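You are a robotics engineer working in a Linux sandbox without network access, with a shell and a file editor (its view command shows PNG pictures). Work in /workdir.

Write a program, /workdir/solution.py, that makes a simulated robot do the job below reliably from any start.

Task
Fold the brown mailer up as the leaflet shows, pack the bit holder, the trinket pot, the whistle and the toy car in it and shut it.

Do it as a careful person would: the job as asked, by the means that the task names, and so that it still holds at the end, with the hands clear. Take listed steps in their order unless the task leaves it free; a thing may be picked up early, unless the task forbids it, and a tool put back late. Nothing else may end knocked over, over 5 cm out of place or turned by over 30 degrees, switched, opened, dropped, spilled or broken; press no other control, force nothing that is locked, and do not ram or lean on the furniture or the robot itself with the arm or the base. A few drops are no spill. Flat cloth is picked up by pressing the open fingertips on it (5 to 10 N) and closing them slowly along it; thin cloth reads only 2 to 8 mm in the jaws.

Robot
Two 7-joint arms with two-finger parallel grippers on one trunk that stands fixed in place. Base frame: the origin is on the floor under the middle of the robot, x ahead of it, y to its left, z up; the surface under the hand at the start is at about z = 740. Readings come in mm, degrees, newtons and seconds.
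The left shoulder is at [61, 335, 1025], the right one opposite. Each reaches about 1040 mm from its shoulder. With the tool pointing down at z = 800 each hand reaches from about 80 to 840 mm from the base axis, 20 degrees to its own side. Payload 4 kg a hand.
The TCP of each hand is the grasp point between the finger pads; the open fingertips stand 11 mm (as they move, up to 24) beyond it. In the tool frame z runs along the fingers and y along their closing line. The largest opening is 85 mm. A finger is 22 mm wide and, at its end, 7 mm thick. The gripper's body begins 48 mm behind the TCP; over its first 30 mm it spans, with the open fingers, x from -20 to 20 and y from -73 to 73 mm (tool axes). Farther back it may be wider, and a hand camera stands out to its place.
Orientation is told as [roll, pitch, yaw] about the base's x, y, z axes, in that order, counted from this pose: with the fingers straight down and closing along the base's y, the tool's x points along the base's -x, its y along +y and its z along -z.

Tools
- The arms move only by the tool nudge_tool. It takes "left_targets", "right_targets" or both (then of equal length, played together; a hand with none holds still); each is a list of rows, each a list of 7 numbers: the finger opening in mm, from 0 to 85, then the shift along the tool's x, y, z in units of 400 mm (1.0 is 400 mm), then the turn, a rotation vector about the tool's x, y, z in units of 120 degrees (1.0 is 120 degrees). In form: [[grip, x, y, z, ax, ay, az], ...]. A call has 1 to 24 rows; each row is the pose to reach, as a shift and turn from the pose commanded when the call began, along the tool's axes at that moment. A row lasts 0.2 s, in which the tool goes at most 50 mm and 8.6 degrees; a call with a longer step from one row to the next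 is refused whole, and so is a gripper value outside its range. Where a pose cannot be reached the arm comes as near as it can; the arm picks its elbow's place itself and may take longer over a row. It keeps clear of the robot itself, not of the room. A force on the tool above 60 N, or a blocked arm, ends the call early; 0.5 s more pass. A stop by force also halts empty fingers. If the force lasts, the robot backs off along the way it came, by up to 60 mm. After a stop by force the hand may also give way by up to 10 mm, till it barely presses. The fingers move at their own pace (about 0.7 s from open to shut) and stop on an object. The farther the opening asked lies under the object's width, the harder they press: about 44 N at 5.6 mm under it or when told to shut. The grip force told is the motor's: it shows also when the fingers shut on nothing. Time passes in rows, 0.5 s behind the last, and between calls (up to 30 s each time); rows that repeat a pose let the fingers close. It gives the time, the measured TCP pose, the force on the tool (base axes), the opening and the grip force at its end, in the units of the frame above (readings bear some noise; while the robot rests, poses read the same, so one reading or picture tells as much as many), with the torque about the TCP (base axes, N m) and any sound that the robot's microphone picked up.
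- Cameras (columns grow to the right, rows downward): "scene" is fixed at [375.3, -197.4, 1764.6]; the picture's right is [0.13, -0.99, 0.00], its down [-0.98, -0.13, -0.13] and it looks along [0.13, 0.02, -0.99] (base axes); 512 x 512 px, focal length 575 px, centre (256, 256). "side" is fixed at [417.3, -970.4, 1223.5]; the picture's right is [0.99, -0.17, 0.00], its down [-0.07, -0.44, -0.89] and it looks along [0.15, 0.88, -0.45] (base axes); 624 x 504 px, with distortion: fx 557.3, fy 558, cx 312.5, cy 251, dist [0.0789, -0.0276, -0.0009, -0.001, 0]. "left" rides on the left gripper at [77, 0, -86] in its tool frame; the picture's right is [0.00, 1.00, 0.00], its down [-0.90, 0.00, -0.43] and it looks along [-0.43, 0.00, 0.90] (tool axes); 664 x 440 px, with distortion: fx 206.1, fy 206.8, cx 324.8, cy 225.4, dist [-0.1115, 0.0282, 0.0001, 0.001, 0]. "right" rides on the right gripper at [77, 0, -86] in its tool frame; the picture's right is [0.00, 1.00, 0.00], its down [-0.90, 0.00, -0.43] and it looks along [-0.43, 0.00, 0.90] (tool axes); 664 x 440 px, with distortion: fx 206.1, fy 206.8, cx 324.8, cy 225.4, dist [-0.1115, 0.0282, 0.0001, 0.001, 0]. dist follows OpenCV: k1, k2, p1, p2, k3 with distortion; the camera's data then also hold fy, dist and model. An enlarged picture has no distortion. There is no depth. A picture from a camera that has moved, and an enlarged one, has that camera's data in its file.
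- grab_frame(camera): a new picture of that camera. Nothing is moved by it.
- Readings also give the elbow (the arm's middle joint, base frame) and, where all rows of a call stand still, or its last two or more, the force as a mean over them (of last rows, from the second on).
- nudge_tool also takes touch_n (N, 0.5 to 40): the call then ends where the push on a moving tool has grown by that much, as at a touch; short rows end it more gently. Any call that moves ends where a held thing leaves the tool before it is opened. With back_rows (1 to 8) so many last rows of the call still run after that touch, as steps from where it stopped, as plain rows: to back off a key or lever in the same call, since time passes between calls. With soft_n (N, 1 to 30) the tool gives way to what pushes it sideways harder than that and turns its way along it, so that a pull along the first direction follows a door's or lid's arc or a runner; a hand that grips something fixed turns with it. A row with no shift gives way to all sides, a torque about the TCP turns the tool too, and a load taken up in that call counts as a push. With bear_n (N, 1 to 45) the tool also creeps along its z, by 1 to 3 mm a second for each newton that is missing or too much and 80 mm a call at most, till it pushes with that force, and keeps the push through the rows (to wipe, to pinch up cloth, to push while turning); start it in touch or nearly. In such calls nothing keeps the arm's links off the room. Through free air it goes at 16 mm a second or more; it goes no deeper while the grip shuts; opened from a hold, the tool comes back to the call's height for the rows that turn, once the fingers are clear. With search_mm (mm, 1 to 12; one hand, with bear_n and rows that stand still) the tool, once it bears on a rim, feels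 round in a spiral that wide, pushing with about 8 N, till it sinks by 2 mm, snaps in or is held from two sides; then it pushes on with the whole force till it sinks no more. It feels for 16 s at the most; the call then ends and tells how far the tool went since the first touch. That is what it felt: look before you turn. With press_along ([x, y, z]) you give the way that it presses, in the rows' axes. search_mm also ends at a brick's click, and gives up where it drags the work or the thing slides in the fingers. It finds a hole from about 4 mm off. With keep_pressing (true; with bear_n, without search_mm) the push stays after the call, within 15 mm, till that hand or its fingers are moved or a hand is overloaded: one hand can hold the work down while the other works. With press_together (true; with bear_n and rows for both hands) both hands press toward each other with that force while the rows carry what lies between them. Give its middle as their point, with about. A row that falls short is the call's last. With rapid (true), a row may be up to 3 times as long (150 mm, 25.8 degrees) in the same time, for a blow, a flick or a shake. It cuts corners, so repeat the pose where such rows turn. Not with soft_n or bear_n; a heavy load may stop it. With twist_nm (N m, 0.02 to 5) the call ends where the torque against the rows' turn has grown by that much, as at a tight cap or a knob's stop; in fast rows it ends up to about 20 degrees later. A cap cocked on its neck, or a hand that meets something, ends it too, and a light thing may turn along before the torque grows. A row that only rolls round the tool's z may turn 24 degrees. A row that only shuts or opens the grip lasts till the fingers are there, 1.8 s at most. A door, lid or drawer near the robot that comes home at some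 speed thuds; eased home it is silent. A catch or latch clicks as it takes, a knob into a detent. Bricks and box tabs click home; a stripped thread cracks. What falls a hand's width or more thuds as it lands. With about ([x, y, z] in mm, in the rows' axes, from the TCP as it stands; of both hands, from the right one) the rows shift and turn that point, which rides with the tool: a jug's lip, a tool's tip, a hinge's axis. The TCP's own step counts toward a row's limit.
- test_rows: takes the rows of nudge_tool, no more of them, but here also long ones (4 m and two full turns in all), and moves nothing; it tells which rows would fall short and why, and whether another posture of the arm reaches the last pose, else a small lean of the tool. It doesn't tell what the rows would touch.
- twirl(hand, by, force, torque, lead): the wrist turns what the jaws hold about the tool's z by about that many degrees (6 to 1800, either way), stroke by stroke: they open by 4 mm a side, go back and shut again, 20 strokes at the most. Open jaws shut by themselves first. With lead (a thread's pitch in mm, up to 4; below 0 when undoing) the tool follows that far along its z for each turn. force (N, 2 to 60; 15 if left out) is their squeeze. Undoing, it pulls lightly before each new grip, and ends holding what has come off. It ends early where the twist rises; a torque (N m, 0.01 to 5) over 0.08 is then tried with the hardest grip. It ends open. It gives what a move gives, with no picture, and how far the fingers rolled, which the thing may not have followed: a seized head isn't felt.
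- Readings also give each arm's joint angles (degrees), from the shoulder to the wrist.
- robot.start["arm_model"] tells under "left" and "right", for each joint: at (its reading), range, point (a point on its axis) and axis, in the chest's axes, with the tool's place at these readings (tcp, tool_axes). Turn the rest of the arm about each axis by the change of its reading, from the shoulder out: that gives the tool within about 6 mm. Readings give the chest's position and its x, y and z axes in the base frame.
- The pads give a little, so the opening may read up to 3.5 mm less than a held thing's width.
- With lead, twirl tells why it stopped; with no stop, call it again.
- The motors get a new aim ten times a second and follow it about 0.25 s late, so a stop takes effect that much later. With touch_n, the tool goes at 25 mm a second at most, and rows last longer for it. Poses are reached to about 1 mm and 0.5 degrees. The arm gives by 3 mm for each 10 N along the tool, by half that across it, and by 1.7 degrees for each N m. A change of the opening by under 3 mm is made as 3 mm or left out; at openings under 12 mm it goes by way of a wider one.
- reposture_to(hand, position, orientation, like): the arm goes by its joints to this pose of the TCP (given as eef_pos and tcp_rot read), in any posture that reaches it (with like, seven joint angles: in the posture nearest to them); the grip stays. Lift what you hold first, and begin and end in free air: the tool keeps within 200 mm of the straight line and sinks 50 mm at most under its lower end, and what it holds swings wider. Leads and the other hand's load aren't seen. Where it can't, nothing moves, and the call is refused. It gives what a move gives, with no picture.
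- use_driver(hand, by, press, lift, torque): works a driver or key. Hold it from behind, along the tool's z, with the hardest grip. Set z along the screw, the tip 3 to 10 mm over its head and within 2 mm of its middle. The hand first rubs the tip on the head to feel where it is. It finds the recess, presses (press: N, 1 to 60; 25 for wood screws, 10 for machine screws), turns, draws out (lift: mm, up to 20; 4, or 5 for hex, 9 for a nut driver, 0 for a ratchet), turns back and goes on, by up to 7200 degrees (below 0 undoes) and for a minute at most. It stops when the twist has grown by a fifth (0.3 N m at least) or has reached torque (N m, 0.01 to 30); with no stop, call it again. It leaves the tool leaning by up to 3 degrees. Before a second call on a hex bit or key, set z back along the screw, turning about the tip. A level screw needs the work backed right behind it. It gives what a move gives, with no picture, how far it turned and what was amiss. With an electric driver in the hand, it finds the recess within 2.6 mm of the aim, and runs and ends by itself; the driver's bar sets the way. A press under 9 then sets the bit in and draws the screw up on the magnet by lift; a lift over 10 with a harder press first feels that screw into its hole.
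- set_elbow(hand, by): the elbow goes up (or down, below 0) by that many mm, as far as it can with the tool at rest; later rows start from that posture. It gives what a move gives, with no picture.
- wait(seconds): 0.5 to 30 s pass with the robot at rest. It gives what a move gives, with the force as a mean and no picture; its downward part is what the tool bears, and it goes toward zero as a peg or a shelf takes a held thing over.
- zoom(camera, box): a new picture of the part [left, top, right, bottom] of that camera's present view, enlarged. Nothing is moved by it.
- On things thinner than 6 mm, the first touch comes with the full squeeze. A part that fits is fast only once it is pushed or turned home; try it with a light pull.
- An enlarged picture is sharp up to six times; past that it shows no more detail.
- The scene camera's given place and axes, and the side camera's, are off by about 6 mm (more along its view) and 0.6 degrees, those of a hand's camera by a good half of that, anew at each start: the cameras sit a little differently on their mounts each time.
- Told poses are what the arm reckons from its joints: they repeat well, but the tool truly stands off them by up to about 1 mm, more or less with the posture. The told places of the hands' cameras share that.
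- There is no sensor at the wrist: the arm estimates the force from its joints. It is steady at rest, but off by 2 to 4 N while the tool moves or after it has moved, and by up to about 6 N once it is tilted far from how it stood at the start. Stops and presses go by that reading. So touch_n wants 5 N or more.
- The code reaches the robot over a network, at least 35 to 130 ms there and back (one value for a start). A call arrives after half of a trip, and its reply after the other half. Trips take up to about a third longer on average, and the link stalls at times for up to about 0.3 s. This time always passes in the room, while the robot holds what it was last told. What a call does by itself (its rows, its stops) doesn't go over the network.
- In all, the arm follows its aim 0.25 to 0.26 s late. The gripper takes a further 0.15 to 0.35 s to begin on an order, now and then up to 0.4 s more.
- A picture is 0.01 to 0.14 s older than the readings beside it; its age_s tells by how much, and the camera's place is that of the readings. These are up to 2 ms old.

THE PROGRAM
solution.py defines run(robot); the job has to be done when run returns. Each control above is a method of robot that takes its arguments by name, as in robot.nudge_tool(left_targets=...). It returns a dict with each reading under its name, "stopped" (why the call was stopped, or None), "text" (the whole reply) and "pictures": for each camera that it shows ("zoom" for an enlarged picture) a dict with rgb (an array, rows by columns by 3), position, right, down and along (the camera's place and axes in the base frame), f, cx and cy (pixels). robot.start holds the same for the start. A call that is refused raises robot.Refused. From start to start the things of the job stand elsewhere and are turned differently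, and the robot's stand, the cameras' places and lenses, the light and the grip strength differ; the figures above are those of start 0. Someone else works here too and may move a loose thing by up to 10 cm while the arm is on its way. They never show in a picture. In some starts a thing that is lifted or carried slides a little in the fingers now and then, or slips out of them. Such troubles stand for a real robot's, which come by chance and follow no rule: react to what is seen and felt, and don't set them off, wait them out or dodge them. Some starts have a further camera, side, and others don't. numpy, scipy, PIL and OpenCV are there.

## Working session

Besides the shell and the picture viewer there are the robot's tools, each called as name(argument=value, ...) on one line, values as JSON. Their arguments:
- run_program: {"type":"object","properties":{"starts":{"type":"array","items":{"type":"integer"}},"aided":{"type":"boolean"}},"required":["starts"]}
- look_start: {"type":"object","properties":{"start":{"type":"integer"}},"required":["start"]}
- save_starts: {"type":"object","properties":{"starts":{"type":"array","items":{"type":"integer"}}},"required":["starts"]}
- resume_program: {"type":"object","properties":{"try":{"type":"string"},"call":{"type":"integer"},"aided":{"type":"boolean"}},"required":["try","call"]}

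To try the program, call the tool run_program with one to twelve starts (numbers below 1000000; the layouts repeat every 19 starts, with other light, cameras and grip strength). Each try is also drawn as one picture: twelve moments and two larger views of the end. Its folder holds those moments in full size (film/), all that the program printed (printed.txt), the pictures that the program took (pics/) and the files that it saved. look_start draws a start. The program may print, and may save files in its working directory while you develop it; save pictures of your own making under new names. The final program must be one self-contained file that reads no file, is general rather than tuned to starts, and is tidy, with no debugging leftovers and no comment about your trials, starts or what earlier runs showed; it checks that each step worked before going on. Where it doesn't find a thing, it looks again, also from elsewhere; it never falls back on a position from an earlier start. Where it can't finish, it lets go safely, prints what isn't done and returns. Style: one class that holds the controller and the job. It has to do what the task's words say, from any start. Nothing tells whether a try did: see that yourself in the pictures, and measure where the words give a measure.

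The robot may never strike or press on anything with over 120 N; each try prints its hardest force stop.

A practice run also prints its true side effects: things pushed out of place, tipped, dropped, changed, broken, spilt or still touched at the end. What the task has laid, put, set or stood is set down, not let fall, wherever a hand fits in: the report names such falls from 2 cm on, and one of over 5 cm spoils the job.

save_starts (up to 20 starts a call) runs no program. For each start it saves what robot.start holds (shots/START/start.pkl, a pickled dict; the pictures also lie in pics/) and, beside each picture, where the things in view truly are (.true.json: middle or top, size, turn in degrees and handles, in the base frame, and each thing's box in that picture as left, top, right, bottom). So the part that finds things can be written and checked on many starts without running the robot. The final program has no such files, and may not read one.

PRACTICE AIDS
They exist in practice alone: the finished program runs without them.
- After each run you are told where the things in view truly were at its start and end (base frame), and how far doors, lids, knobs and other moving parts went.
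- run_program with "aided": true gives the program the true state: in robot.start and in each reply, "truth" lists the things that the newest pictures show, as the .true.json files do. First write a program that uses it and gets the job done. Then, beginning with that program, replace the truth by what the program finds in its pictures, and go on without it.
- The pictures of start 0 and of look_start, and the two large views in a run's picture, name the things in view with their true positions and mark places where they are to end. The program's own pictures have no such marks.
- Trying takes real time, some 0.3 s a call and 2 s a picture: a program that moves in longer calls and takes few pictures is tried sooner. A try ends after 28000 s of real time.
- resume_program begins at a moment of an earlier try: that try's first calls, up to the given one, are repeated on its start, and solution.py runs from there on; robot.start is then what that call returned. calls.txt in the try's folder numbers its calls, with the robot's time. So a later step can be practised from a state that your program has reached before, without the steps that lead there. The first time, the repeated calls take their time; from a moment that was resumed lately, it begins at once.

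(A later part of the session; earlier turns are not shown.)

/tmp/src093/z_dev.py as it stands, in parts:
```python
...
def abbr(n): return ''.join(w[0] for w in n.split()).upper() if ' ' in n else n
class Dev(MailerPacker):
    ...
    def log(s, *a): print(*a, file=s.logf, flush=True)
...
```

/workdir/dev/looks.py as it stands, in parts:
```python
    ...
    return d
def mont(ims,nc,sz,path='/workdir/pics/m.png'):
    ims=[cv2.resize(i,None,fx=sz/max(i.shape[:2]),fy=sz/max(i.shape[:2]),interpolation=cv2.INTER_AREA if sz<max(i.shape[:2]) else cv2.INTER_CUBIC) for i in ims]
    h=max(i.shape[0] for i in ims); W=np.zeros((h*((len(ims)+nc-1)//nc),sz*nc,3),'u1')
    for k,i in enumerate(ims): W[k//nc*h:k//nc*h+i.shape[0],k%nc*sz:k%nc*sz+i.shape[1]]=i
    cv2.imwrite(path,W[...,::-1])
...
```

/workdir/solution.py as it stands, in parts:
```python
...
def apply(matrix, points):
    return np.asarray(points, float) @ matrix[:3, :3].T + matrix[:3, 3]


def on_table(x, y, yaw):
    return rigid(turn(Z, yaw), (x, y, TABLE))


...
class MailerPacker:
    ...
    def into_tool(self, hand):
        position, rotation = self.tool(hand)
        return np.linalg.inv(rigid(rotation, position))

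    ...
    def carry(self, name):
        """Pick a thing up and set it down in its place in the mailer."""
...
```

```bash
cd /workdir; cat src/b_arm.py src/c_see.py
```

```text
    # ---- Moving the arms. A pose is (TCP position, tool rotation, opening), in the base frame.

    def call(self, control, **arguments):
        reply = getattr(self.robot, control)(**arguments)
        if "left_eef_pos" in reply:
            self.readings = reply
        self.clicks += sum(line.count("click") for line in reply["text"].splitlines() if line.startswith("heard"))
        return reply

    def tool(self, hand):
        rotation = Rotation.from_euler("xyz", self.readings[hand + "_tcp_rot"], degrees=True).as_matrix()
        return np.array(self.readings[hand + "_eef_pos"], float), rotation @ TOOL_DOWN

    def into_tool(self, hand):
        position, rotation = self.tool(hand)
        return np.linalg.inv(rigid(rotation, position))

    def opening(self, hand):
        return float(np.clip(self.readings[hand + "_width"], 0, 85))

    def force(self, hand):
        return np.array(self.readings[hand + "_contact_force"], float)

    def fingertip(self, hand):
        """The middle of the fingertips in the mailer's frame."""
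        position, rotation = self.tool(hand)
        return apply(np.linalg.inv(on_table(*self.place)), position + finger_reach(self.opening(hand)) * rotation[:, 2])

    def pointing(self, at, along, camera, opening=0, edge=(0, 0), frame=None):
        """The pose with the fingertips' middle (or the point `edge` beside it) at `at`."""
        frame = on_table(*self.place) if frame is None else frame
        x = camera - along * (camera @ along)
        x = x / np.linalg.norm(x)
        rotation = frame[:3, :3] @ np.column_stack([x, np.cross(along, x), along])
        return apply(frame, at) - rotation @ [*edge, finger_reach(opening)], rotation, opening

    def pose(self, hand, at, lean=0, back=0, camera=None, **how):
        """Fingers down; the hand leans to its own side and toward the lid, its camera on the inside."""
        out = SIDE[hand] * X
        along = turn(X, -back) @ (-out * sin(lean) - Z * cos(lean))
        return self.pointing(at, along, -out if camera is None else camera, **how)

    def behind(self, hand, at, face, gap=0, **how):
        """The pose in which the shut fingertips stand `gap` off a panel whose outer normal is `face`."""
        rotation = on_table(*self.place)[:3, :3].T @ self.pose(hand, at, **how)[1]
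        thickness = np.abs(face @ rotation[:, :2]) @ [11, 7]
        return self.pose(hand, at + face * (CARD / 2 + thickness + gap), **how)

    def shifted(self, pose, by):
        return pose[0] + on_table(*self.place)[:3, :3] @ by, *pose[1:]

    def present(self, hand, opening=None):
        return *self.aim[hand], self.grip[hand] if opening is None else opening

    def rows(self, paths, step, swing):
        """Cut the hands' paths into rows of equal count that are short enough."""
        rows = {hand: [] for hand in paths}
        last = {hand: self.aim[hand] for hand in paths}
        for index in range(max(map(len, paths.values()))):
            goal = {hand: path[min(index, len(path) - 1)] for hand, path in paths.items()}
            shift = {hand: goal[hand][0] - last[hand][0] for hand in paths}
            twist = {hand: Rotation.from_matrix(last[hand][1].T @ goal[hand][1]) for hand in paths}
            need = max(max(np.linalg.norm(shift[hand]) / step, np.degrees(twist[hand].magnitude()) / swing)
                       for hand in paths)
            count = max(1, int(np.ceil(need - 1e-6)))
            for hand in paths:
                for part in np.arange(1, count + 1) / count:
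                    rotation = Rotation.from_rotvec(twist[hand].as_rotvec() * part).as_matrix()
                    rows[hand].append((last[hand][0] + shift[hand] * part, last[hand][1] @ rotation, goal[hand][2]))
            last = goal
        return rows

    def play(self, paths, step=45, swing=8, dwell=0, **options):
        """Move the hands through their poses together. Returns False where a touch ended the move."""
        paths = {hand: list(path) for hand, path in paths.items()}
        paths = {hand: path + path[-1:] * dwell for hand, path in paths.items()}
        for _ in range(12):
            rows = self.rows(paths, step, swing)
            total = len(next(iter(rows.values())))
            count = int(np.ceil(total / np.ceil(total / 24)))
            targets = {}
            for hand in rows:
                position, rotation = self.aim[hand]
                targets[hand + "_targets"] = [
                    [float(opening), *(rotation.T @ (p - position) / 400).tolist(),
                     *(Rotation.from_matrix(rotation.T @ r).as_rotvec(degrees=True) / 120).tolist()]
                    for p, r, opening in rows[hand][:count]]
            reply = self.call("nudge_tool", **targets, **options)
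            stop = reply["stopped"]
            short = any(words in reply["text"] for words in ("out of reach", "short by", "would meet"))
            for hand in rows:
                position, rotation, self.grip[hand] = rows[hand][count - 1]
                self.aim[hand] = self.tool(hand) if stop or short or "bear_n" in options else (position, rotation)
            if short:
                raise RuntimeError("a pose is out of reach")
            if stop and "left the tool" in stop and not self.carrying:
                count = int(stop.partition("row ")[2].split()[0].strip(":,.;")) - 1 if "row " in stop else 0
            elif stop and "touch_n" in options and "left the tool" not in stop:
                return False
            elif stop:
                raise RuntimeError(stop)
            if count >= total:
                return True
            paths = {hand: path[count:] for hand, path in rows.items()}
        raise RuntimeError("the move is stopped again and again")

    def move(self, hand, *poses, **how):
        return self.play({hand: poses}, **how)

    def approach(self, hand, *poses, **how):
        """Move through free air and take the pose that is reached as the new zero of the aim."""
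        self.move(hand, *poses, **how)
        self.aim[hand] = self.tool(hand)

    def rise(self, hand, height):
        self.approach(hand, self.shifted(self.present(hand), height * Z))

    def press(self, paths, force, **how):
        """Follow the paths while bearing straight down."""
        down = self.aim[next(iter(paths))][1].T @ -Z
        self.play(paths, bear_n=force, press_along=down.tolist(), **how)

    def reposture(self, hand, pose):
        """Go to a pose in free air, with the elbow in its working place."""
        orientation = Rotation.from_matrix(pose[1] @ TOOL_DOWN).as_euler("xyz", degrees=True)
        self.call("reposture_to", hand=hand, position=pose[0].tolist(), orientation=orientation.tolist(),
                  like=POSTURE[hand])
        self.aim[hand] = self.tool(hand)

    def beside(self, hand, **how):
        """The waiting pose beside the mailer, from which the hand's camera sees it."""
        return self.pose(hand, (SIDE[hand] * 200, -15, 165), 20, **how)

    def mend_posture(self, hand):
        """Undo a flipped wrist, and keep the left elbow away from whatever stands at that end of the table."""
        drift = np.subtract(self.readings[hand + "_joint angles"], POSTURE[hand])
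        if abs(drift[4]) > 75 or hand == "left" and drift[2] < -18:
            self.reposture(hand, self.present(hand))

    def retire(self, *hands):
        """Lift the hands clear and take them to their waiting poses."""
        for hand in hands:
            if np.linalg.norm(self.aim[hand][0] - self.beside(hand)[0]) < 15:
                continue
            if self.fingertip(hand)[2] < 115:
                self.rise(hand, 145 - self.fingertip(hand)[2])
            if self.aim[hand][1][:, 0] @ self.beside(hand)[1][:, 0] < -0.5:
                self.move(hand, self.beside(hand, camera=Y))
            self.approach(hand, self.beside(hand))
            self.mend_posture(hand)

    def pause(self, seconds):
        self.call("wait", seconds=seconds)

    def let_go(self):
        """Set down what is carried, open the jaws that hold something and draw both hands back."""
        self.aim = {hand: self.tool(hand) for hand in HANDS}
        loaded, self.carrying = self.carrying and self.opening("left") > 10, False
        if loaded:
            self.move("left", self.shifted(self.present("left"), -self.fingertip("left")[2] * Z), step=5, touch_n=8)
        for hand in sorted(HANDS, key=self.opening, reverse=True):
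            if self.opening(hand) > self.grip[hand] + 1:
                self.move(hand, self.present(hand, min(85, self.opening(hand) + 20)), dwell=3)
            position, rotation, opening = self.present(hand)
            if self.fingertip(hand)[2] < 160 or opening > 0:
                self.approach(hand, (position - 70 * rotation[:, 2], rotation, opening), step=25)


    # ---- Seeing the mailer

    @staticmethod
    def camera(picture, frame=np.eye(4)):
        """A picture with its camera's data, told in another frame if one is given."""
        axes = np.column_stack([picture["right"], picture["down"], picture["along"]])
        return {"rgb": picture["rgb"], "f": picture["f"], "centre": picture["cx"] - 0.5 + 1j * (picture["cy"] - 0.5),
                "position": apply(frame, picture["position"]), "axes": frame[:3, :3] @ axes}

    def snap(self, hand, points=None, margin=0):
        """A view from a hand: all that lies above the gripper in its picture, or enlarged on these points."""
        rows, columns = self.lens[hand]["rgb"].shape[:2]
        box = whole = np.array([0, 0, columns, 0.8 * rows])
        if points is not None:
            points = np.vstack([points + margin * way for way in (X + Y, X - Y, Y - X, -X - Y)])
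            pixels = project(self.lens[hand], apply(self.into_tool(hand), points))
            box = [pixels.real.min(), pixels.imag.min(), pixels.real.max(), pixels.imag.max()]
            box = np.clip(box, 0, np.tile(whole[2:], 2))
        box = box if min(box[2:] - box[:2]) > 50 else whole
        return self.view_of(self.call("zoom", camera=hand, box=box.astype(int).tolist())["pictures"]["zoom"], hand)

    def view_of(self, picture, hand):
        """Prepare a picture for measuring: its edges, and the grippers that hide a part of it."""
        view = self.camera(picture)
        view.update(hand=hand, told=(view["position"], view["axes"]), screens=[])
        self.remount(view)
        view["scale"] = view["f"] / (view["position"][2] - TABLE - 15)
        view["sharp"] = edge_field(view["rgb"], max(1.0, 0.9 * view["scale"]))
        view["soft"] = blur(view["sharp"], 1.8 * view["scale"]) * 2
        for holder in HANDS:
            position, rotation = self.tool(holder)
            tip, wide = finger_reach(self.opening(holder)) + 3, self.opening(holder) / 2 + 12
            outline = [(wide, tip), (max(wide + 20, 68), -55), (50, -200)]
            outline += [(-y, z) for y, z in outline[::-1]]
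            for x in (-16, 14):
                view["screens"].append((rigid(rotation[:, [1, 2, 0]], position + x * rotation[:, 0]), outline))
        return view

    def remount(self, view):
        """Correct a camera's told place by what is known of how it sits on its mount."""
        position, axes = view["told"]
        error = self.mount[view["hand"]]
        view["position"] = position + axes @ error[:3]
        view["axes"] = axes @ Rotation.from_rotvec(error[3:] / 300).as_matrix()

    def locked(self, hand):
        return self.angles[hand + " outer"] > 78 and self.angles[hand + " top"] + self.angles[hand + " inner"] > 140

    def lid_slope(self):
        return self.angles["back"] + self.angles["lid"]

    def evidence(self, views, angles, field="soft"):
        """How strongly the views speak for the mailer with these angles, and the number of marks in sight."""
        moves = fold(angles, on_table(*self.place))
        places, ways = folded_marks(moves)
        total = count = 0
        for view in views:
            seen = seen_marks(view, moves)
            shares = shares_of(project(view, places[seen]), 4 * view["scale"])
            total += shares @ (agreement(view, view[field], places[seen], ways[seen]) - CHANCE)
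            count += shares.sum()
        return total, count

    def quality(self, views):
        total, count = self.evidence(views, self.angles, "sharp")
        return total / max(count, 150)

    def search(self, views, reach, swing, unsure=()):
        """The best of all places and yaws round the present ones, by the level edges on the table and at the rim."""
        places, ways = folded_marks(fold(self.angles))
        known = (abs(ways[:, 2]) < 0.1) & ~np.array([moved_by(name, unsure) for name in PANELS])[MARK_PANEL]
        moves = fold(self.angles, on_table(*self.place))
        known &= np.any([unhidden(view, folded_marks(moves)[0], screens_of(moves)) for view in views], axis=0)
        half = 3 * int(np.max(np.hypot(*(places[known & (places[:, 2] < 65)] - PIVOT)[:, :2].T)) / 3 + 2)
        middle, reach = apply(on_table(*self.place), PIVOT)[:2], 3 * (reach // 3)
        yaws = self.place[2] + np.arange(-swing, swing + 1, 1.5)
        votes = 0
        for height in (CARD / 2, RIM):
            marks = known & (abs(places[:, 2] - height) < 4)
            if not marks.any():
                continue
            field = 0
            for view in views:
                image, shown = from_above(view, middle, reach + half, 1.5, height)
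                field = field + edge_field(image, 1) * ndimage.binary_erosion(shown, iterations=4)
            pattern = (places[marks] - PIVOT) @ (1, 1j, 0), ways[marks] @ (1, 1j, 0)
            votes += match(blur(field, 1.3)[::2, ::2], *pattern, yaws, half, 2)
        middle, yaw = peak(votes, middle, reach, yaws)
        return np.array([*middle - turn(Z, yaw)[:2] @ PIVOT, wrap(yaw)])

    def refine(self, views, creases=(), cameras=False):
        """Lay the model's edges on those of the pictures by small changes of place, angles and camera mounts."""
        for field in ("soft", "sharp"):
            moves = fold(self.angles, on_table(*self.place))
            seen = [seen_marks(view, moves) for view in views]
            place, angles = self.place, dict(self.angles)
            mounts = np.concatenate([self.mount[hand] for hand in HANDS])

            def misfit(change):
                self.place = place + change[:3] * (1, 1, 0.5)
                self.angles = {**angles, **{name: angles[name] + by for name, by in zip(creases, change[3:])}}
                cost = 0.1 * np.sum(change[3:3 + len(creases)] ** 2)
                if cameras:
                    self.mount = dict(zip(HANDS, np.split(mounts + change[-12:], 2)))
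                    cost += 0.3 * np.sum((mounts + change[-12:]) ** 2)
                places, ways = folded_marks(fold(self.angles, on_table(*self.place)))
                for view, marks in zip(views, seen):
                    self.remount(view)
                    cost -= agreement(view, view[field], places[marks], ways[marks]).sum()
                return cost / 30

            start = np.zeros(3 + len(creases) + 12 * cameras)
            options = {"eps": 0.02, "ftol": 1e-5, "maxiter": 60}
            misfit(optimize.minimize(misfit, start, method="L-BFGS-B", options=options).x)

    def scan(self, views, angles, name, span):
        """The angles with one crease turned, within the span, to where the views speak for it most."""
        trials = [{**angles, name: angle} for angle in np.arange(span[0], span[1] + 1, 3.0)]
        return max(trials, key=lambda trial: self.evidence(views, trial)[0] - 0.15 * abs(trial[name] - angles[name]))

    def measure(self, views, folded, reach):
        """Fit the model to the views and tell how well it fits. The folded creases may also have sprung back."""
        before, expected = self.angles, {**self.angles, **folded}
        found = []
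        for self.place in (self.place, self.search(views, reach, reach // 4, folded)):
            self.angles = expected
            self.refine(views)
            found.append((self.evidence(views, expected, "sharp")[0], self.place))
        self.place = max(found, key=lambda pair: pair[0])[1]
        outcomes = []
        for angles in (expected, before)[:1 + bool(folded)]:
            for name in [*folded] * 2:
                angles = self.scan(views, angles, name, (angles[name] - 15, angles[name] + 15))
            outcomes.append(angles)
        self.angles = max(outcomes, key=lambda angles: self.evidence(views, angles)[0])
        loose = ["lid"] if self.locked("left") and self.locked("right") else ["lid", "front", "back"]
        creases = [name for name in PANELS if name in folded or name in loose and self.angles["back"] > 10]
        self.refine(views, creases)
        for name in folded:
            low, high = sorted((before[name], expected[name]))
            angles = self.scan(views, {**self.angles, name: expected[name]}, name, (low - 6, high + 12))
            if abs(angles[name] - self.angles[name]) > 6:
                self.angles = angles
                self.refine(views, creases)
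        return self.quality(views)

    def snaps(self, angles, margin):
        """A view of the whole mailer from each hand."""
        return [self.snap(hand, folded_marks(fold(angles, on_table(*self.place)))[0], margin) for hand in HANDS]

    def look(self, folded=(), loose=False):
        """Measure where the mailer lies and how far these creases are folded; search wider if it fits badly."""
        folded, before, outcomes = dict(folded), (self.place, self.angles), []
        for reach in (60 if loose else 21, 135):
            self.place, self.angles = before
            views = self.snaps({**self.angles, **folded}, reach * 0.7)
            outcomes.append((self.measure(views, folded, reach), self.place, self.angles, views))
            if outcomes[-1][0] > GOOD:
                break
        quality, self.place, self.angles, views = max(outcomes, key=lambda outcome: outcome[0])
        if quality < DOUBTFUL:
            self.place, self.angles = before
            raise RuntimeError("the mailer is not seen clearly")
        return views

    def survey(self, attempt):
        """Find the blank, the tray and the leaflet, and learn from the blank how the cameras sit."""
        lookout = np.array([(430, -150), (480, -50), (400, -250)][attempt % 3])
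        for hand in ("right", "left"):
            self.reposture(hand, self.pose(hand, (SIDE[hand] * 175, 0, 300), 10, frame=on_table(*lookout, SQUARE)))
        self.play({hand: [self.present(hand, 0)] for hand in HANDS})
        self.mount = {hand: np.zeros(6) for hand in HANDS}
        wide = [self.snap(hand) for hand in HANDS]
        self.place = np.array([*lookout - (PIVOT[1], 0), SQUARE])
        self.place = self.search(wide, 210, 180)
        views = self.snaps(self.angles, 20)
        middle = apply(on_table(*self.place), PIVOT)[:2]
        frame = on_table(*middle, SQUARE)
        self.play({hand: [self.pose(hand, (SIDE[hand] * 130, -130, 190), 0, -10, camera=Y, frame=frame)]
                   for hand in HANDS})
        views += self.snaps(self.angles, 20)
        wide.append(self.snap("left"))
        self.overlook(frame)
        views += self.snaps(self.angles, 20)
        for _ in range(2):
            self.refine(views, cameras=True)
        if min(self.quality([view]) for view in views) < DOUBTFUL:
            return False
        for view in wide:
            self.remount(view)
        for view in views[-2:]:
            image, shown = from_above(view, middle, 90, 3, CARD)
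            self.card_tint[view["hand"]] = tint_of(np.median(image[shown], axis=0))
        self.tray = find_pale(wide, TRAY, middle + (0, 330), 180, 12)
        self.leaflet = find_pale(wide[:2], LEAFLET, middle + (300, 0), 180, 0)
        return self.tray is not None and self.leaflet is not None

    def things_in(self, view, middle, reach):
        """The things that a view shows round a place: for each, the points that it covers and its thickest spot."""
        image, shown = from_above(view, middle, reach, 1, 13)
        tints = np.array([*(tint for tint, *_ in THINGS.values()), *BACKGROUND]) + self.card_tint[view["hand"]]
        nearest = np.argmin(abs(tint_of(image)[..., None] - tints), axis=2)
        found = {}
        for number, name in enumerate(THINGS):
            mask = ndimage.binary_opening(ndimage.binary_closing(shown & (nearest == number)), iterations=2)
            labels, _ = ndimage.label(ndimage.binary_closing(mask, iterations=3))
            sizes = np.bincount(labels.ravel())
            for label in np.argsort(sizes):
                if 250 < sizes[label] < 3000:
                    points = np.argwhere(labels == label)[:, ::-1] + middle - reach
                    depth = ndimage.distance_transform_edt(labels == label)[labels == label]
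                    if np.ptp(points, axis=0).max() < 90 and points[:, 0].max() < self.leaflet[:, 0].min():
                        found[name] = points, np.average(points, axis=0, weights=depth ** 4)
        return found
```

```bash
cd /workdir; cat src/z_dev.py src/build.sh; wc -l runs/093_start19005/calls.txt; sed -n 1,5p runs/093_start19005/calls.txt | cut -c1-300; tail -150 runs/093_start19005/calls.txt | cut -c1-120; ls runs/093_start19005/pics | tail -40
```

```text
import pickle, os, time, traceback
TRUE = {'back wall':'back','front wall':'front','lid':'lid','tuck flap':'tuck'}
for _h in HANDS:
    TRUE.update({f'{_h} back ear':f'{_h} back ear',f'{_h} front ear':f'{_h} front ear',f'{_h} lid wing':f'{_h} wing',f'{_h} outer wall':f'{_h} outer',f'{_h} wall top':f'{_h} top',f'{_h} inner wall':f'{_h} inner'})
def abbr(n): return ''.join(w[0] for w in n.split()).upper() if ' ' in n else n
class Dev(MailerPacker):
    def __init__(s, robot):
        s.T = {}; s.n = 0; s.logf = open('log.txt', 'w'); s.old = {}; s.nl = 0; s.elbow = -1e9; s.raw = []; s.shown = {}; s.skip = s.stop = None
        s.step = ''
        if 'left' not in robot.start['pictures']:
            robot.start['pictures'] = {h: robot.grab_frame(camera=h)['pictures'][h] for h in HANDS}
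        super().__init__(robot); s.take(robot.start)
    def log(s, *a): print(*a, file=s.logf, flush=True)
    def take(s, r):
        t = r.get('truth')
        if t is not None:
            s.seen = {x['name']: x for x in (t.get('things', t) if isinstance(t, dict) else t)}; s.T.update(s.seen)
    def true_angles(s, T=None):
        T = T or s.T
        return {v: T['brown mailer ' + k]['now'] for k, v in TRUE.items() if 'brown mailer ' + k in T}
    def call(s, control, **a):
        s.n += 1; r = super().call(control, **a); s.take(r)
        if control in ('zoom', 'grab_frame'): return r
        who = traceback.extract_stack()[::-1]; who = [f.name for f in who if f.name not in ('call','play','move','approach','press','pause','<lambda>','rise')][0]
        o = f"[{s.n}] {r['time_s']:.0f} {who}"; Rb = turn(Z, s.place[2])
        for h in HANDS:
            if h + '_targets' in a or a.get('hand') == h or control == 'wait':
                o += f" {h[0].upper()}({','.join('%.1f' % v for v in s.fingertip(h))}|{','.join('%.0f' % v for v in Rb.T @ r[h + '_contact_force'])}|{r[h + '_width']:.0f})"
        if s.T:
            now = {k: round(v) for k, v in s.true_angles().items()}; m = s.T.get('brown mailer')
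            if m: now['box'] = (int(m['centre'][0]), int(m['centre'][1]), int(m['yaw']), int(m.get('tilt', 0)))
            o += ' ' + ' '.join(f'{abbr(k)}={v}'.replace(' ', '') for k, v in now.items() if v != s.old.get(k, 0)); s.old = now
        ex = [l[:140] for l in r['text'].split('\n') if not l.startswith(('left_', 'right_', 'chest', 'time_s')) and 'joints allow' not in l]
        if s.tray is not None and r['left_elbow'][0] > s.tray.mean(0)[0] - 290 and r['left_elbow'][1] > s.elbow: s.elbow = r['left_elbow'][1]; s.elbow_at = s.n
        if 'leant' in r['text']: print('LEANT', s.n)
        s.log(o, *ex, '#', [int(v) for v in r['left_joint angles']], [int(v) for v in r['right_joint angles']], [int(v) for v in r['left_elbow']])
        return r
    def keep(s, **d):
        s.nl += 1
        def pack(v): return {**v, 'rgb': cv2.imencode('.jpg', v['rgb'][..., ::-1], [1, 97])[1]}
        pickle.dump({**d, 'views': [pack(v) for v in s.raw], 'state': s.state(), 'truth': dict(s.T), 'seen': list(s.shown), 'n': s.n, 'step': s.step, 'readings': {k: v for k, v in s.readings.items() if k.startswith(HANDS)}}, open(f'look{s.nl:03d}.pkl', 'wb'))
        s.raw = []; s.shown = {}
    def state(s):
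        L = lambda a: None if a is None else np.round(a, 2).tolist()
        return dict(place=L(s.place), angles={k: round(float(v), 1) for k, v in s.angles.items()}, mount={h: L(m) for h, m in s.mount.items()}, card_tint={h: complex(c) for h, c in s.card_tint.items()}, tray=L(s.tray), leaflet=L(s.leaflet), grip={h: float(g) for h, g in s.grip.items()}, lens={h: {k: (complex(v) if k == 'centre' else np.asarray(v).tolist()) for k, v in c.items() if k != 'rgb'} for h, c in s.lens.items()})
    def restore(s, d):
        s.place = np.array(d['place']); s.angles = d['angles']; s.mount = {h: np.array(m) for h, m in d['mount'].items()}; s.card_tint = d['card_tint']; s.grip = d['grip']
        s.tray, s.leaflet = np.array(d['tray']), np.array(d['leaflet'])
    def view_of(s, picture, hand):
        s.raw.append({**picture, 'hand': hand}); s.shown.update(getattr(s, 'seen', {})); return super().view_of(picture, hand)
    def quality(s, views):
        q = super().quality(views)
        if len(views) == 1: s.log('  view q', round(float(q), 2))
        return q
    def measure(s, *a):
        q = super().measure(*a); s.qs.append(round(float(q), 2)); return q
    def look(s, folded=(), loose=False):
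        prior = dict(place=s.place.copy(), angles=dict(s.angles), folded=dict(folded), loose=loose, tag=''); s.qs = []; t0 = time.process_time()
        try: return super().look(folded, loose)
        finally:
            t = s.true_angles(s.shown) if s.T else {}; m = s.shown.get('brown mailer'); e = ''
            if m: e = s.place - [*m['centre'][:2], m['yaw']]; e[:2] = turn(Z, s.place[2])[:2, :2].T @ e[:2]; e = 'err ' + str(e.round(1).tolist())
            s.keep(**prior); f = {abbr(k): '%.0f' % s.angles[k] + ('/%.0f' % t[k] if k in t else '') for k in [*dict(folded), *(('front', 'back', 'lid') if folded else ())]}
            s.log('  look', s.nl, 'q', s.qs, s.place.round(1).tolist(), e, str(f).replace("'", '').replace(': ', '='), '%.1fs' % (time.process_time() - t0))
    def things_in(s, view, middle, reach):
        r = super().things_in(view, middle, reach)
        if s.raw: s.keep(tag='thing', middle=middle, reach=reach)
        s.log('  things', s.nl, {abbr(k): (len(v[0]), v[1].round().tolist()) + (((v[0].mean(0) - s.T[k]['centre'][:2]).round().tolist(),) if k in s.T else ()) for k, v in r.items()}); return r
    def packed(s):
        r = super().packed(); s.log('  packed', sorted(r)); return r
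    def let_go(s):
        s.log('LETGO', traceback.format_exc().strip().split('\n')[-1][:150]); print('  (call', s.n, ')'); super().let_go()
    def accomplish(s, what, step):
        if s.skip:
            if s.skip not in what: return True
            s.skip = None
        if s.stop and s.stop in what: raise KeyboardInterrupt
        s.step = what; s.log('==', what, 'call', s.n); print(repr((what, s.n, s.state())), file=open('state.txt', 'a'))
        def wrapped(a):
            n0 = s.n; ok = step(a)
            if not ok: print('FAILED', what, 'calls', n0, s.n); s.log('FAILED', what)
            return ok
        if step == s.survey:
            ok = super().accomplish(what, step); s.keep(tag='survey'); s.log('  survey', s.state()['mount'], s.card_tint, *((s.tray.mean(0).round(), s.leaflet[[0, -1]].round().tolist()) if ok else ())); return ok
        return super().accomplish(what, wrapped)
def run(robot):
    s = CLASS(robot)
    try: MAIN(s)
    except KeyboardInterrupt: pass
    if s.tray is not None: print('elbow', int(s.elbow - s.tray.mean(0)[1]), 'at', getattr(s, 'elbow_at', 0), 'calls', s.n)
#!/bin/bash
# build.sh CLASS [file with MAIN]   |   build.sh final
cd /workdir/src
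if [ "$1" = final ]; then cat a_head.py b_arm.py c_see.py d_job.py > ../solution.py; exit; fi
cat a_head.py b_arm.py c_see.py d_job.py z_dev.py > ../solution.py
echo "CLASS=$1" >> ../solution.py
if [ -n "$2" ]; then cat $2 >> ../solution.py; else echo "def MAIN(s): s.work()" >> ../solution.py; fi
578 runs/093_start19005/calls.txt
1 3.1 s reposture_to
2 8.1 s reposture_to
3 9.7 s nudge_tool
4 9.8 s zoom
5 9.9 s zoom
429 714.8 s nudge_tool
430 716.1 s nudge_tool
431 718.8 s nudge_tool
432 720.1 s nudge_tool
433 721.1 s nudge_tool
434 722.1 s nudge_tool
435 725.0 s nudge_tool
436 725.1 s zoom
437 725.2 s zoom
438 727.4 s nudge_tool
439 727.4 s zoom
440 728.8 s nudge_tool
441 728.8 s zoom
442 729.9 s nudge_tool
443 731.3 s nudge_tool
444 734.0 s nudge_tool
445 734.7 s nudge_tool
446 736.3 s nudge_tool
447 737.5 s nudge_tool
448 741.0 s nudge_tool
449 742.4 s nudge_tool
450 745.0 s nudge_tool
451 746.4 s nudge_tool
452 747.4 s nudge_tool
453 748.3 s nudge_tool
454 751.3 s nudge_tool
455 752.5 s reposture_to
456 752.6 s zoom
457 752.8 s zoom
458 755.2 s nudge_tool
459 755.2 s zoom
460 756.9 s nudge_tool
461 757.0 s zoom
462 757.9 s nudge_tool
463 759.2 s nudge_tool
464 761.7 s nudge_tool
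465 762.5 s nudge_tool
466 764.0 s nudge_tool
467 765.2 s nudge_tool
468 768.6 s nudge_tool
469 769.7 s nudge_tool
470 772.2 s nudge_tool
471 773.6 s nudge_tool
472 775.3 s nudge_tool
473 776.3 s nudge_tool
474 778.9 s nudge_tool
475 779.0 s zoom
476 779.1 s zoom
477 783.8 s nudge_tool
478 786.8 s nudge_tool
479 786.9 s zoom
480 787.0 s zoom
481 788.6 s nudge_tool
482 789.3 s nudge_tool
483 790.9 s nudge_tool
484 792.1 s nudge_tool
485 792.1 s zoom
486 792.3 s zoom
487 796.0 s nudge_tool
488 798.1 s nudge_tool
489 802.6 s nudge_tool
490 804.0 s nudge_tool
491 806.2 s nudge_tool
492 808.4 s nudge_tool
493 810.5 s nudge_tool
494 812.0 s nudge_tool
495 815.3 s nudge_tool
496 816.2 s nudge_tool
497 817.0 s nudge_tool
498 818.6 s nudge_tool
499 819.5 s nudge_tool
500 822.7 s nudge_tool
501 825.7 s nudge_tool
502 825.8 s zoom
503 825.9 s zoom
504 829.4 s nudge_tool
505 829.4 s zoom
506 829.5 s zoom
507 833.0 s nudge_tool
508 836.0 s nudge_tool
509 836.1 s zoom
510 836.2 s zoom
511 837.9 s nudge_tool
512 838.6 s nudge_tool
513 840.2 s nudge_tool
514 841.6 s nudge_tool
515 841.7 s zoom
516 841.8 s zoom
517 845.4 s nudge_tool
518 848.0 s nudge_tool
519 851.5 s nudge_tool
520 852.5 s nudge_tool
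521 853.2 s nudge_tool
522 854.9 s nudge_tool
523 855.9 s nudge_tool
524 858.9 s nudge_tool
525 861.9 s nudge_tool
526 861.9 s zoom
527 862.0 s zoom
528 864.8 s nudge_tool
529 864.9 s zoom
530 865.0 s zoom
531 868.6 s nudge_tool
532 871.6 s nudge_tool
533 871.7 s zoom
534 871.8 s zoom
535 873.4 s nudge_tool
536 874.1 s nudge_tool
537 875.7 s nudge_tool
538 876.9 s nudge_tool
539 876.9 s zoom
540 877.2 s zoom
541 879.9 s nudge_tool
542 881.7 s nudge_tool
543 886.0 s nudge_tool
544 886.9 s nudge_tool
545 887.7 s nudge_tool
546 889.6 s nudge_tool
547 890.6 s nudge_tool
548 893.5 s nudge_tool
549 896.5 s nudge_tool
550 896.6 s zoom
551 896.7 s zoom
552 899.3 s nudge_tool
553 899.4 s zoom
554 899.5 s zoom
555 902.8 s nudge_tool
556 905.8 s nudge_tool
557 905.8 s zoom
558 906.0 s zoom
559 907.6 s nudge_tool
560 908.4 s nudge_tool
561 909.9 s nudge_tool
562 911.1 s nudge_tool
563 911.2 s zoom
564 911.3 s zoom
565 915.1 s nudge_tool
566 917.6 s nudge_tool
567 921.8 s nudge_tool
568 922.7 s nudge_tool
569 923.5 s nudge_tool
570 925.3 s nudge_tool
571 926.3 s nudge_tool
572 929.3 s nudge_tool
573 932.3 s nudge_tool
574 932.4 s zoom
575 932.7 s zoom
576 936.1 s nudge_tool
577 936.2 s zoom
578 936.3 s zoom
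578_zoom.json
578_zoom.png
579_zoom.json
579_zoom.png
581_zoom.json
581_zoom.png
582_zoom.json
582_zoom.png
586_zoom.json
586_zoom.png
587_zoom.json
587_zoom.png
592_zoom.json
592_zoom.png
593_zoom.json
593_zoom.png
603_zoom.json
603_zoom.png
604_zoom.json
604_zoom.png
606_zoom.json
606_zoom.png
607_zoom.json
607_zoom.png
610_zoom.json
610_zoom.png
611_zoom.json
611_zoom.png
616_zoom.json
616_zoom.png
617_zoom.json
617_zoom.png
628_zoom.json
628_zoom.png
629_zoom.json
629_zoom.png
631_zoom.json
631_zoom.png
632_zoom.json
632_zoom.png
```

```bash
cd /workdir; cat > dev/mont.py <<'E'
import sys,glob,cv2,numpy as np
run,cols,size=sys.argv[1],int(sys.argv[2]),int(sys.argv[3]); a,b=int(sys.argv[4]),int(sys.argv[5])
fs=[f for f in sorted(glob.glob(f'/workdir/runs/{run}/pics/*_zoom.png')) if a<=int(f.split('/')[-1][:3])<=b]
ims=[]
for f in fs:
    im=cv2.imread(f); k=size/max(im.shape[:2]); im=cv2.resize(im,None,fx=k,fy=k,interpolation=cv2.INTER_AREA)
    c=np.zeros((size*2//3+2,size,3),np.uint8); h,w=min(im.shape[0],c.shape[0]),im.shape[1]; c[:h,:w]=im[:h]
    cv2.putText(c,f.split('/')[-1][:3],(3,14),0,.5,(0,255,255),1); ims.append(c)
while len(ims)%cols: ims.append(np.zeros_like(ims[0]))
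cv2.imwrite('/workdir/pics/m.png',np.vstack([np.hstack(ims[i:i+cols]) for i in range(0,len(ims),cols)])); print([f.split('/')[-1][:3] for f in fs])
E
python3 dev/mont.py 093_start19005 4 400 440 583; ls runs/093_start19005/pics/*zoom.png | sed 's/.*\///;s/_zoom.png//' | tr '\n' ' '
```

```text
['442', '443', '445', '446', '449', '451', '465', '466', '468', '470', '485', '486', '488', '490', '506', '507', '509', '511', '525', '526', '530', '531', '536', '537', '554', '555', '557', '558', '561', '562', '567', '568', '578', '579', '581', '582']
005 006 007 008 011 012 013 017 018 021 022 029 030 034 035 041 042 043 044 052 053 066 067 070 071 077 078 097 098 101 102 106 107 112 113 115 116 122 123 130 131 138 139 153 154 156 157 163 164 179 180 183 184 189 190 205 206 209 210 215 216 223 224 235 236 238 239 243 244 249 250 252 253 258 259 266 267 277 278 280 281 286 287 299 300 306 307 310 311 331 332 340 341 343 344 349 350 369 370 378 379 381 382 388 389 398 399 401 402 408 409 418 419 421 422 428 429 442 443 445 446 449 451 465 466 468 470 485 486 488 490 506 507 509 511 525 526 530 531 536 537 554 555 557 558 561 562 567 568 578 579 581 582 586 587 592 593 603 604 606 607 610 611 616 617 628 629 631 632 
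```

View /workdir/pics/m.png

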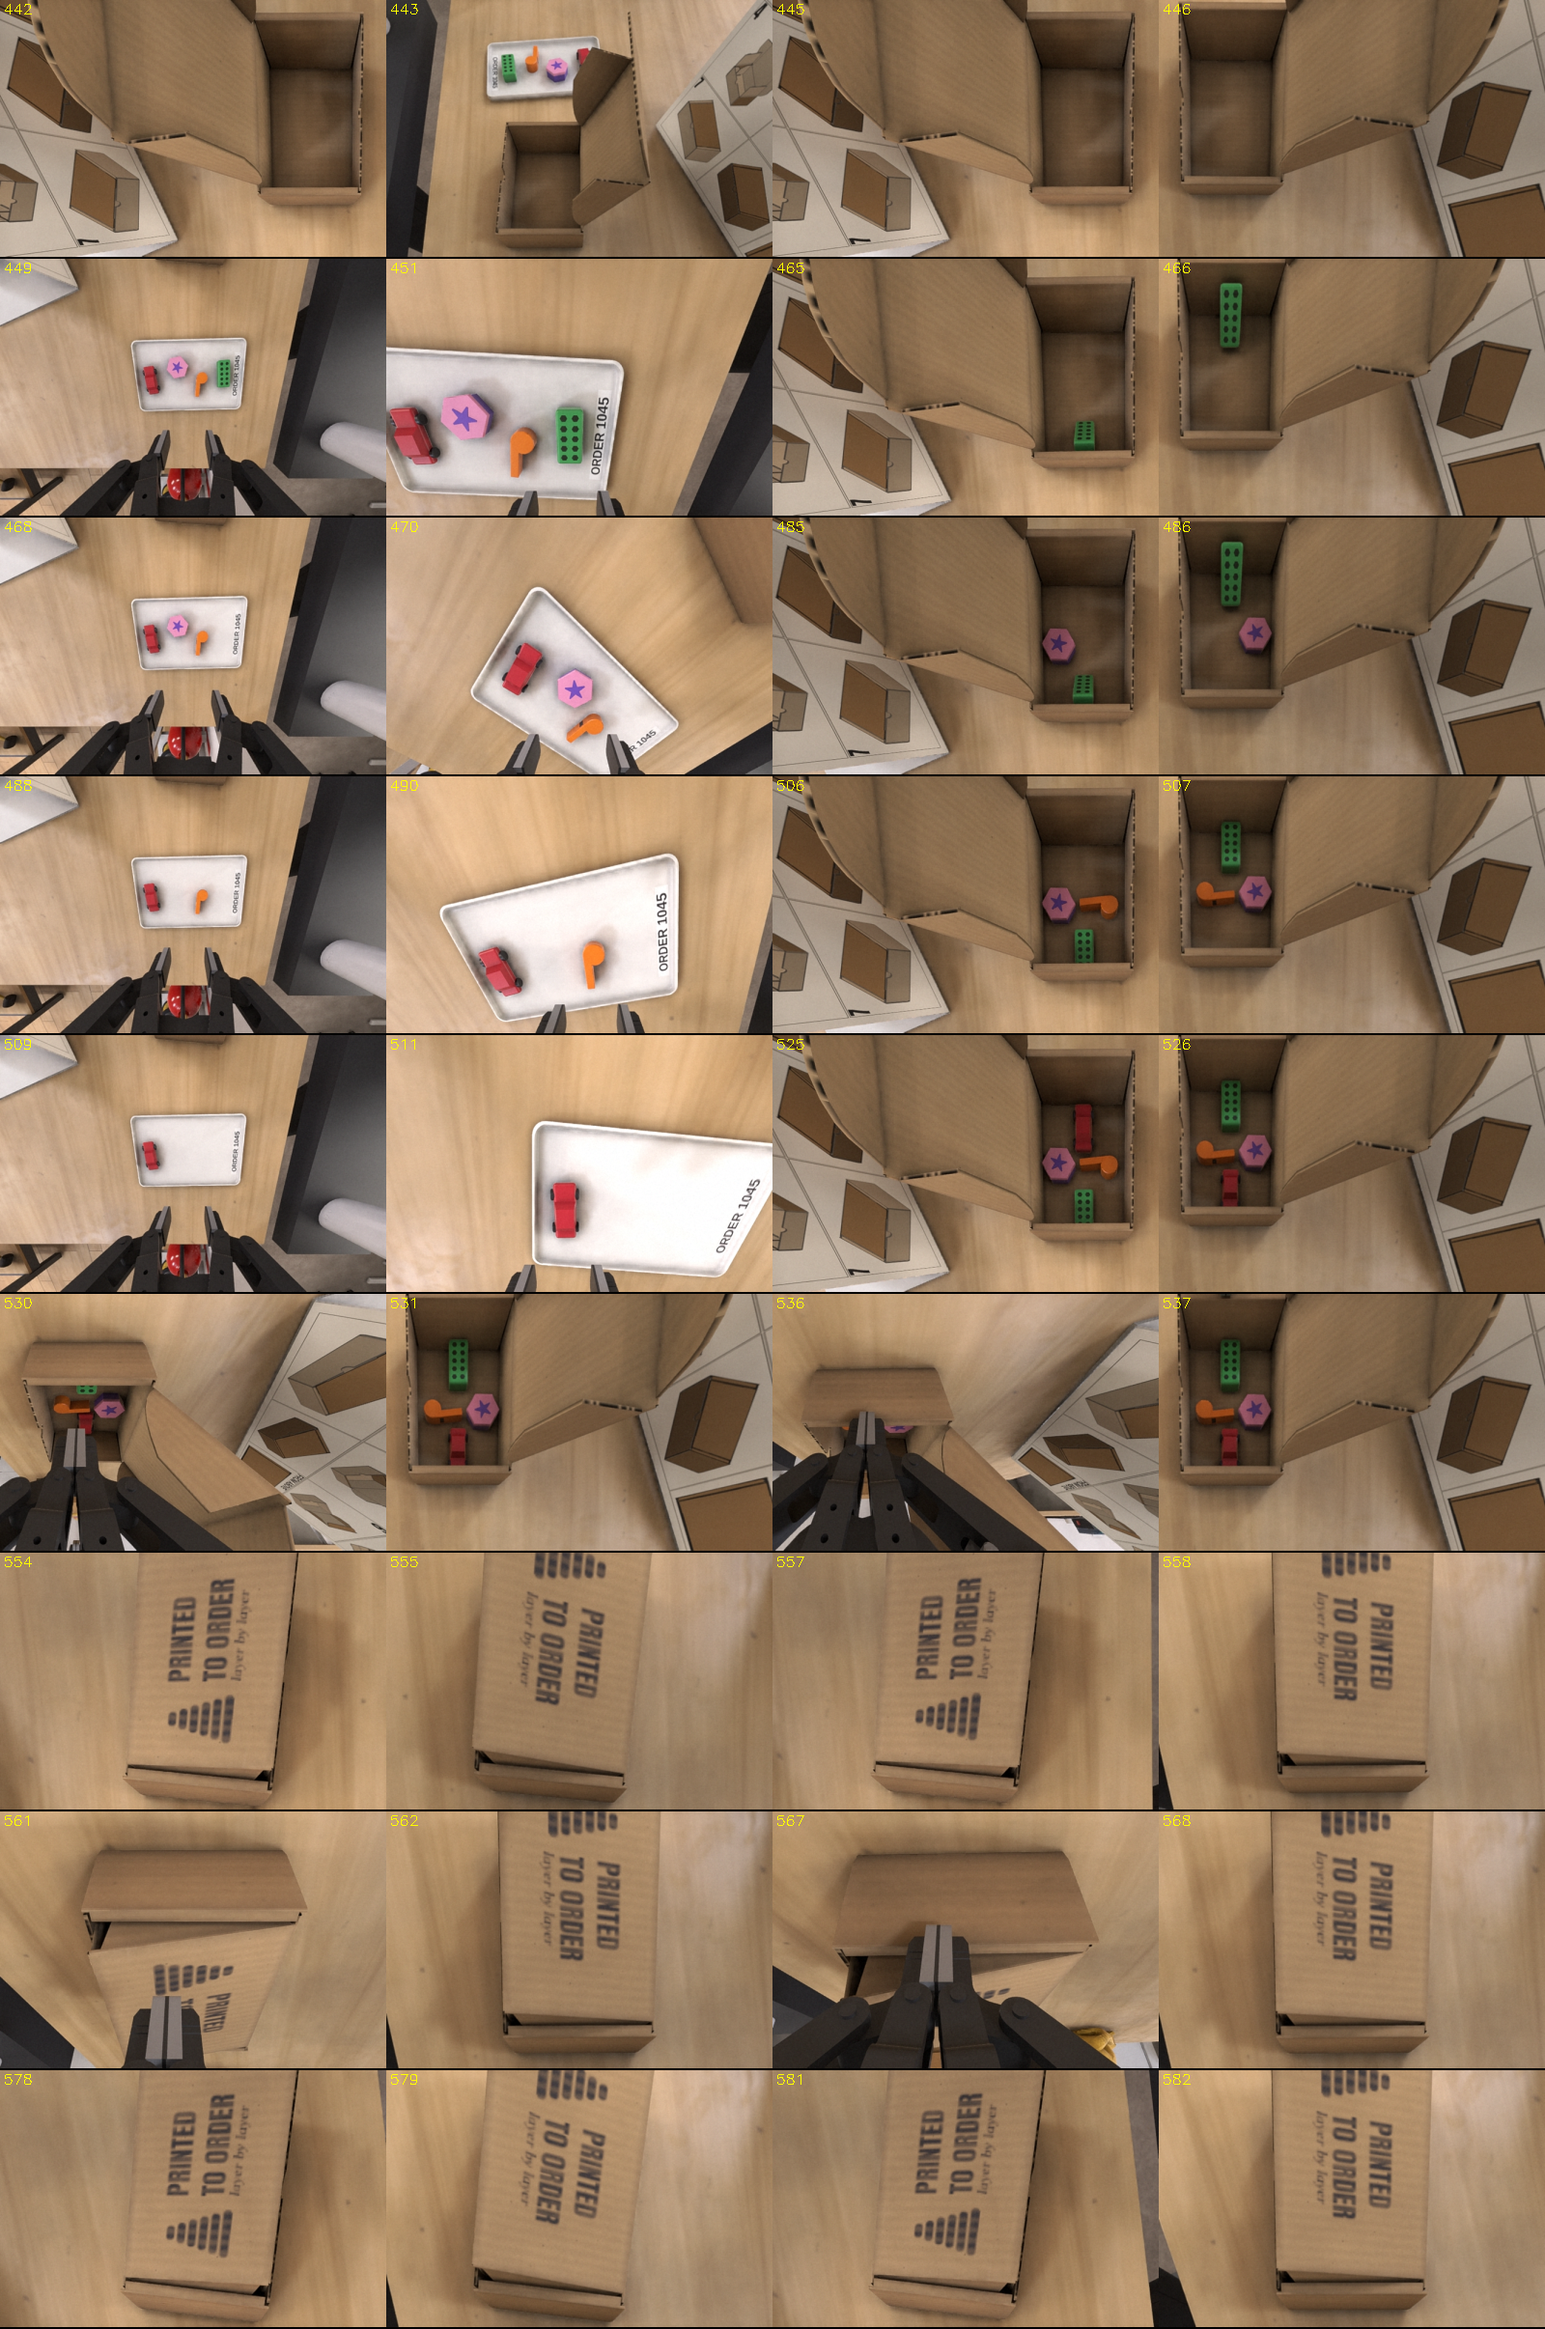

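```bash
cd /workdir; python3 - <<'E'
p='src/z_dev.py'; t=open(p).read()
t=t.replace("""        ex = [l[:140]""","""        if 'pack' in s.step and s.T and getattr(s, 'name', None) in s.T:
            th = s.T[s.name]; c = apply(s.into_tool('left'), th['centre']); b = apply(np.linalg.inv(on_table(*s.place)), th['centre'])
            o += f" <{abbr(s.name)} tool {c.round(1).tolist()} box {b.round().tolist()} yaw {th.get('yaw')} tilt {th.get('tilt')}>"
        ex = [l[:140]""")
t=t.replace("""    def packed(s):""","""    def carry(s, name):
        s.name = name; s.log('  carry', name); return super().carry(name)
    def packed(s):""")
open(p,'w').write(t)
E
src/build.sh Dev; python3 -c "import ast;ast.parse(open('solution.py').read())"
```

```text
(no output)
```

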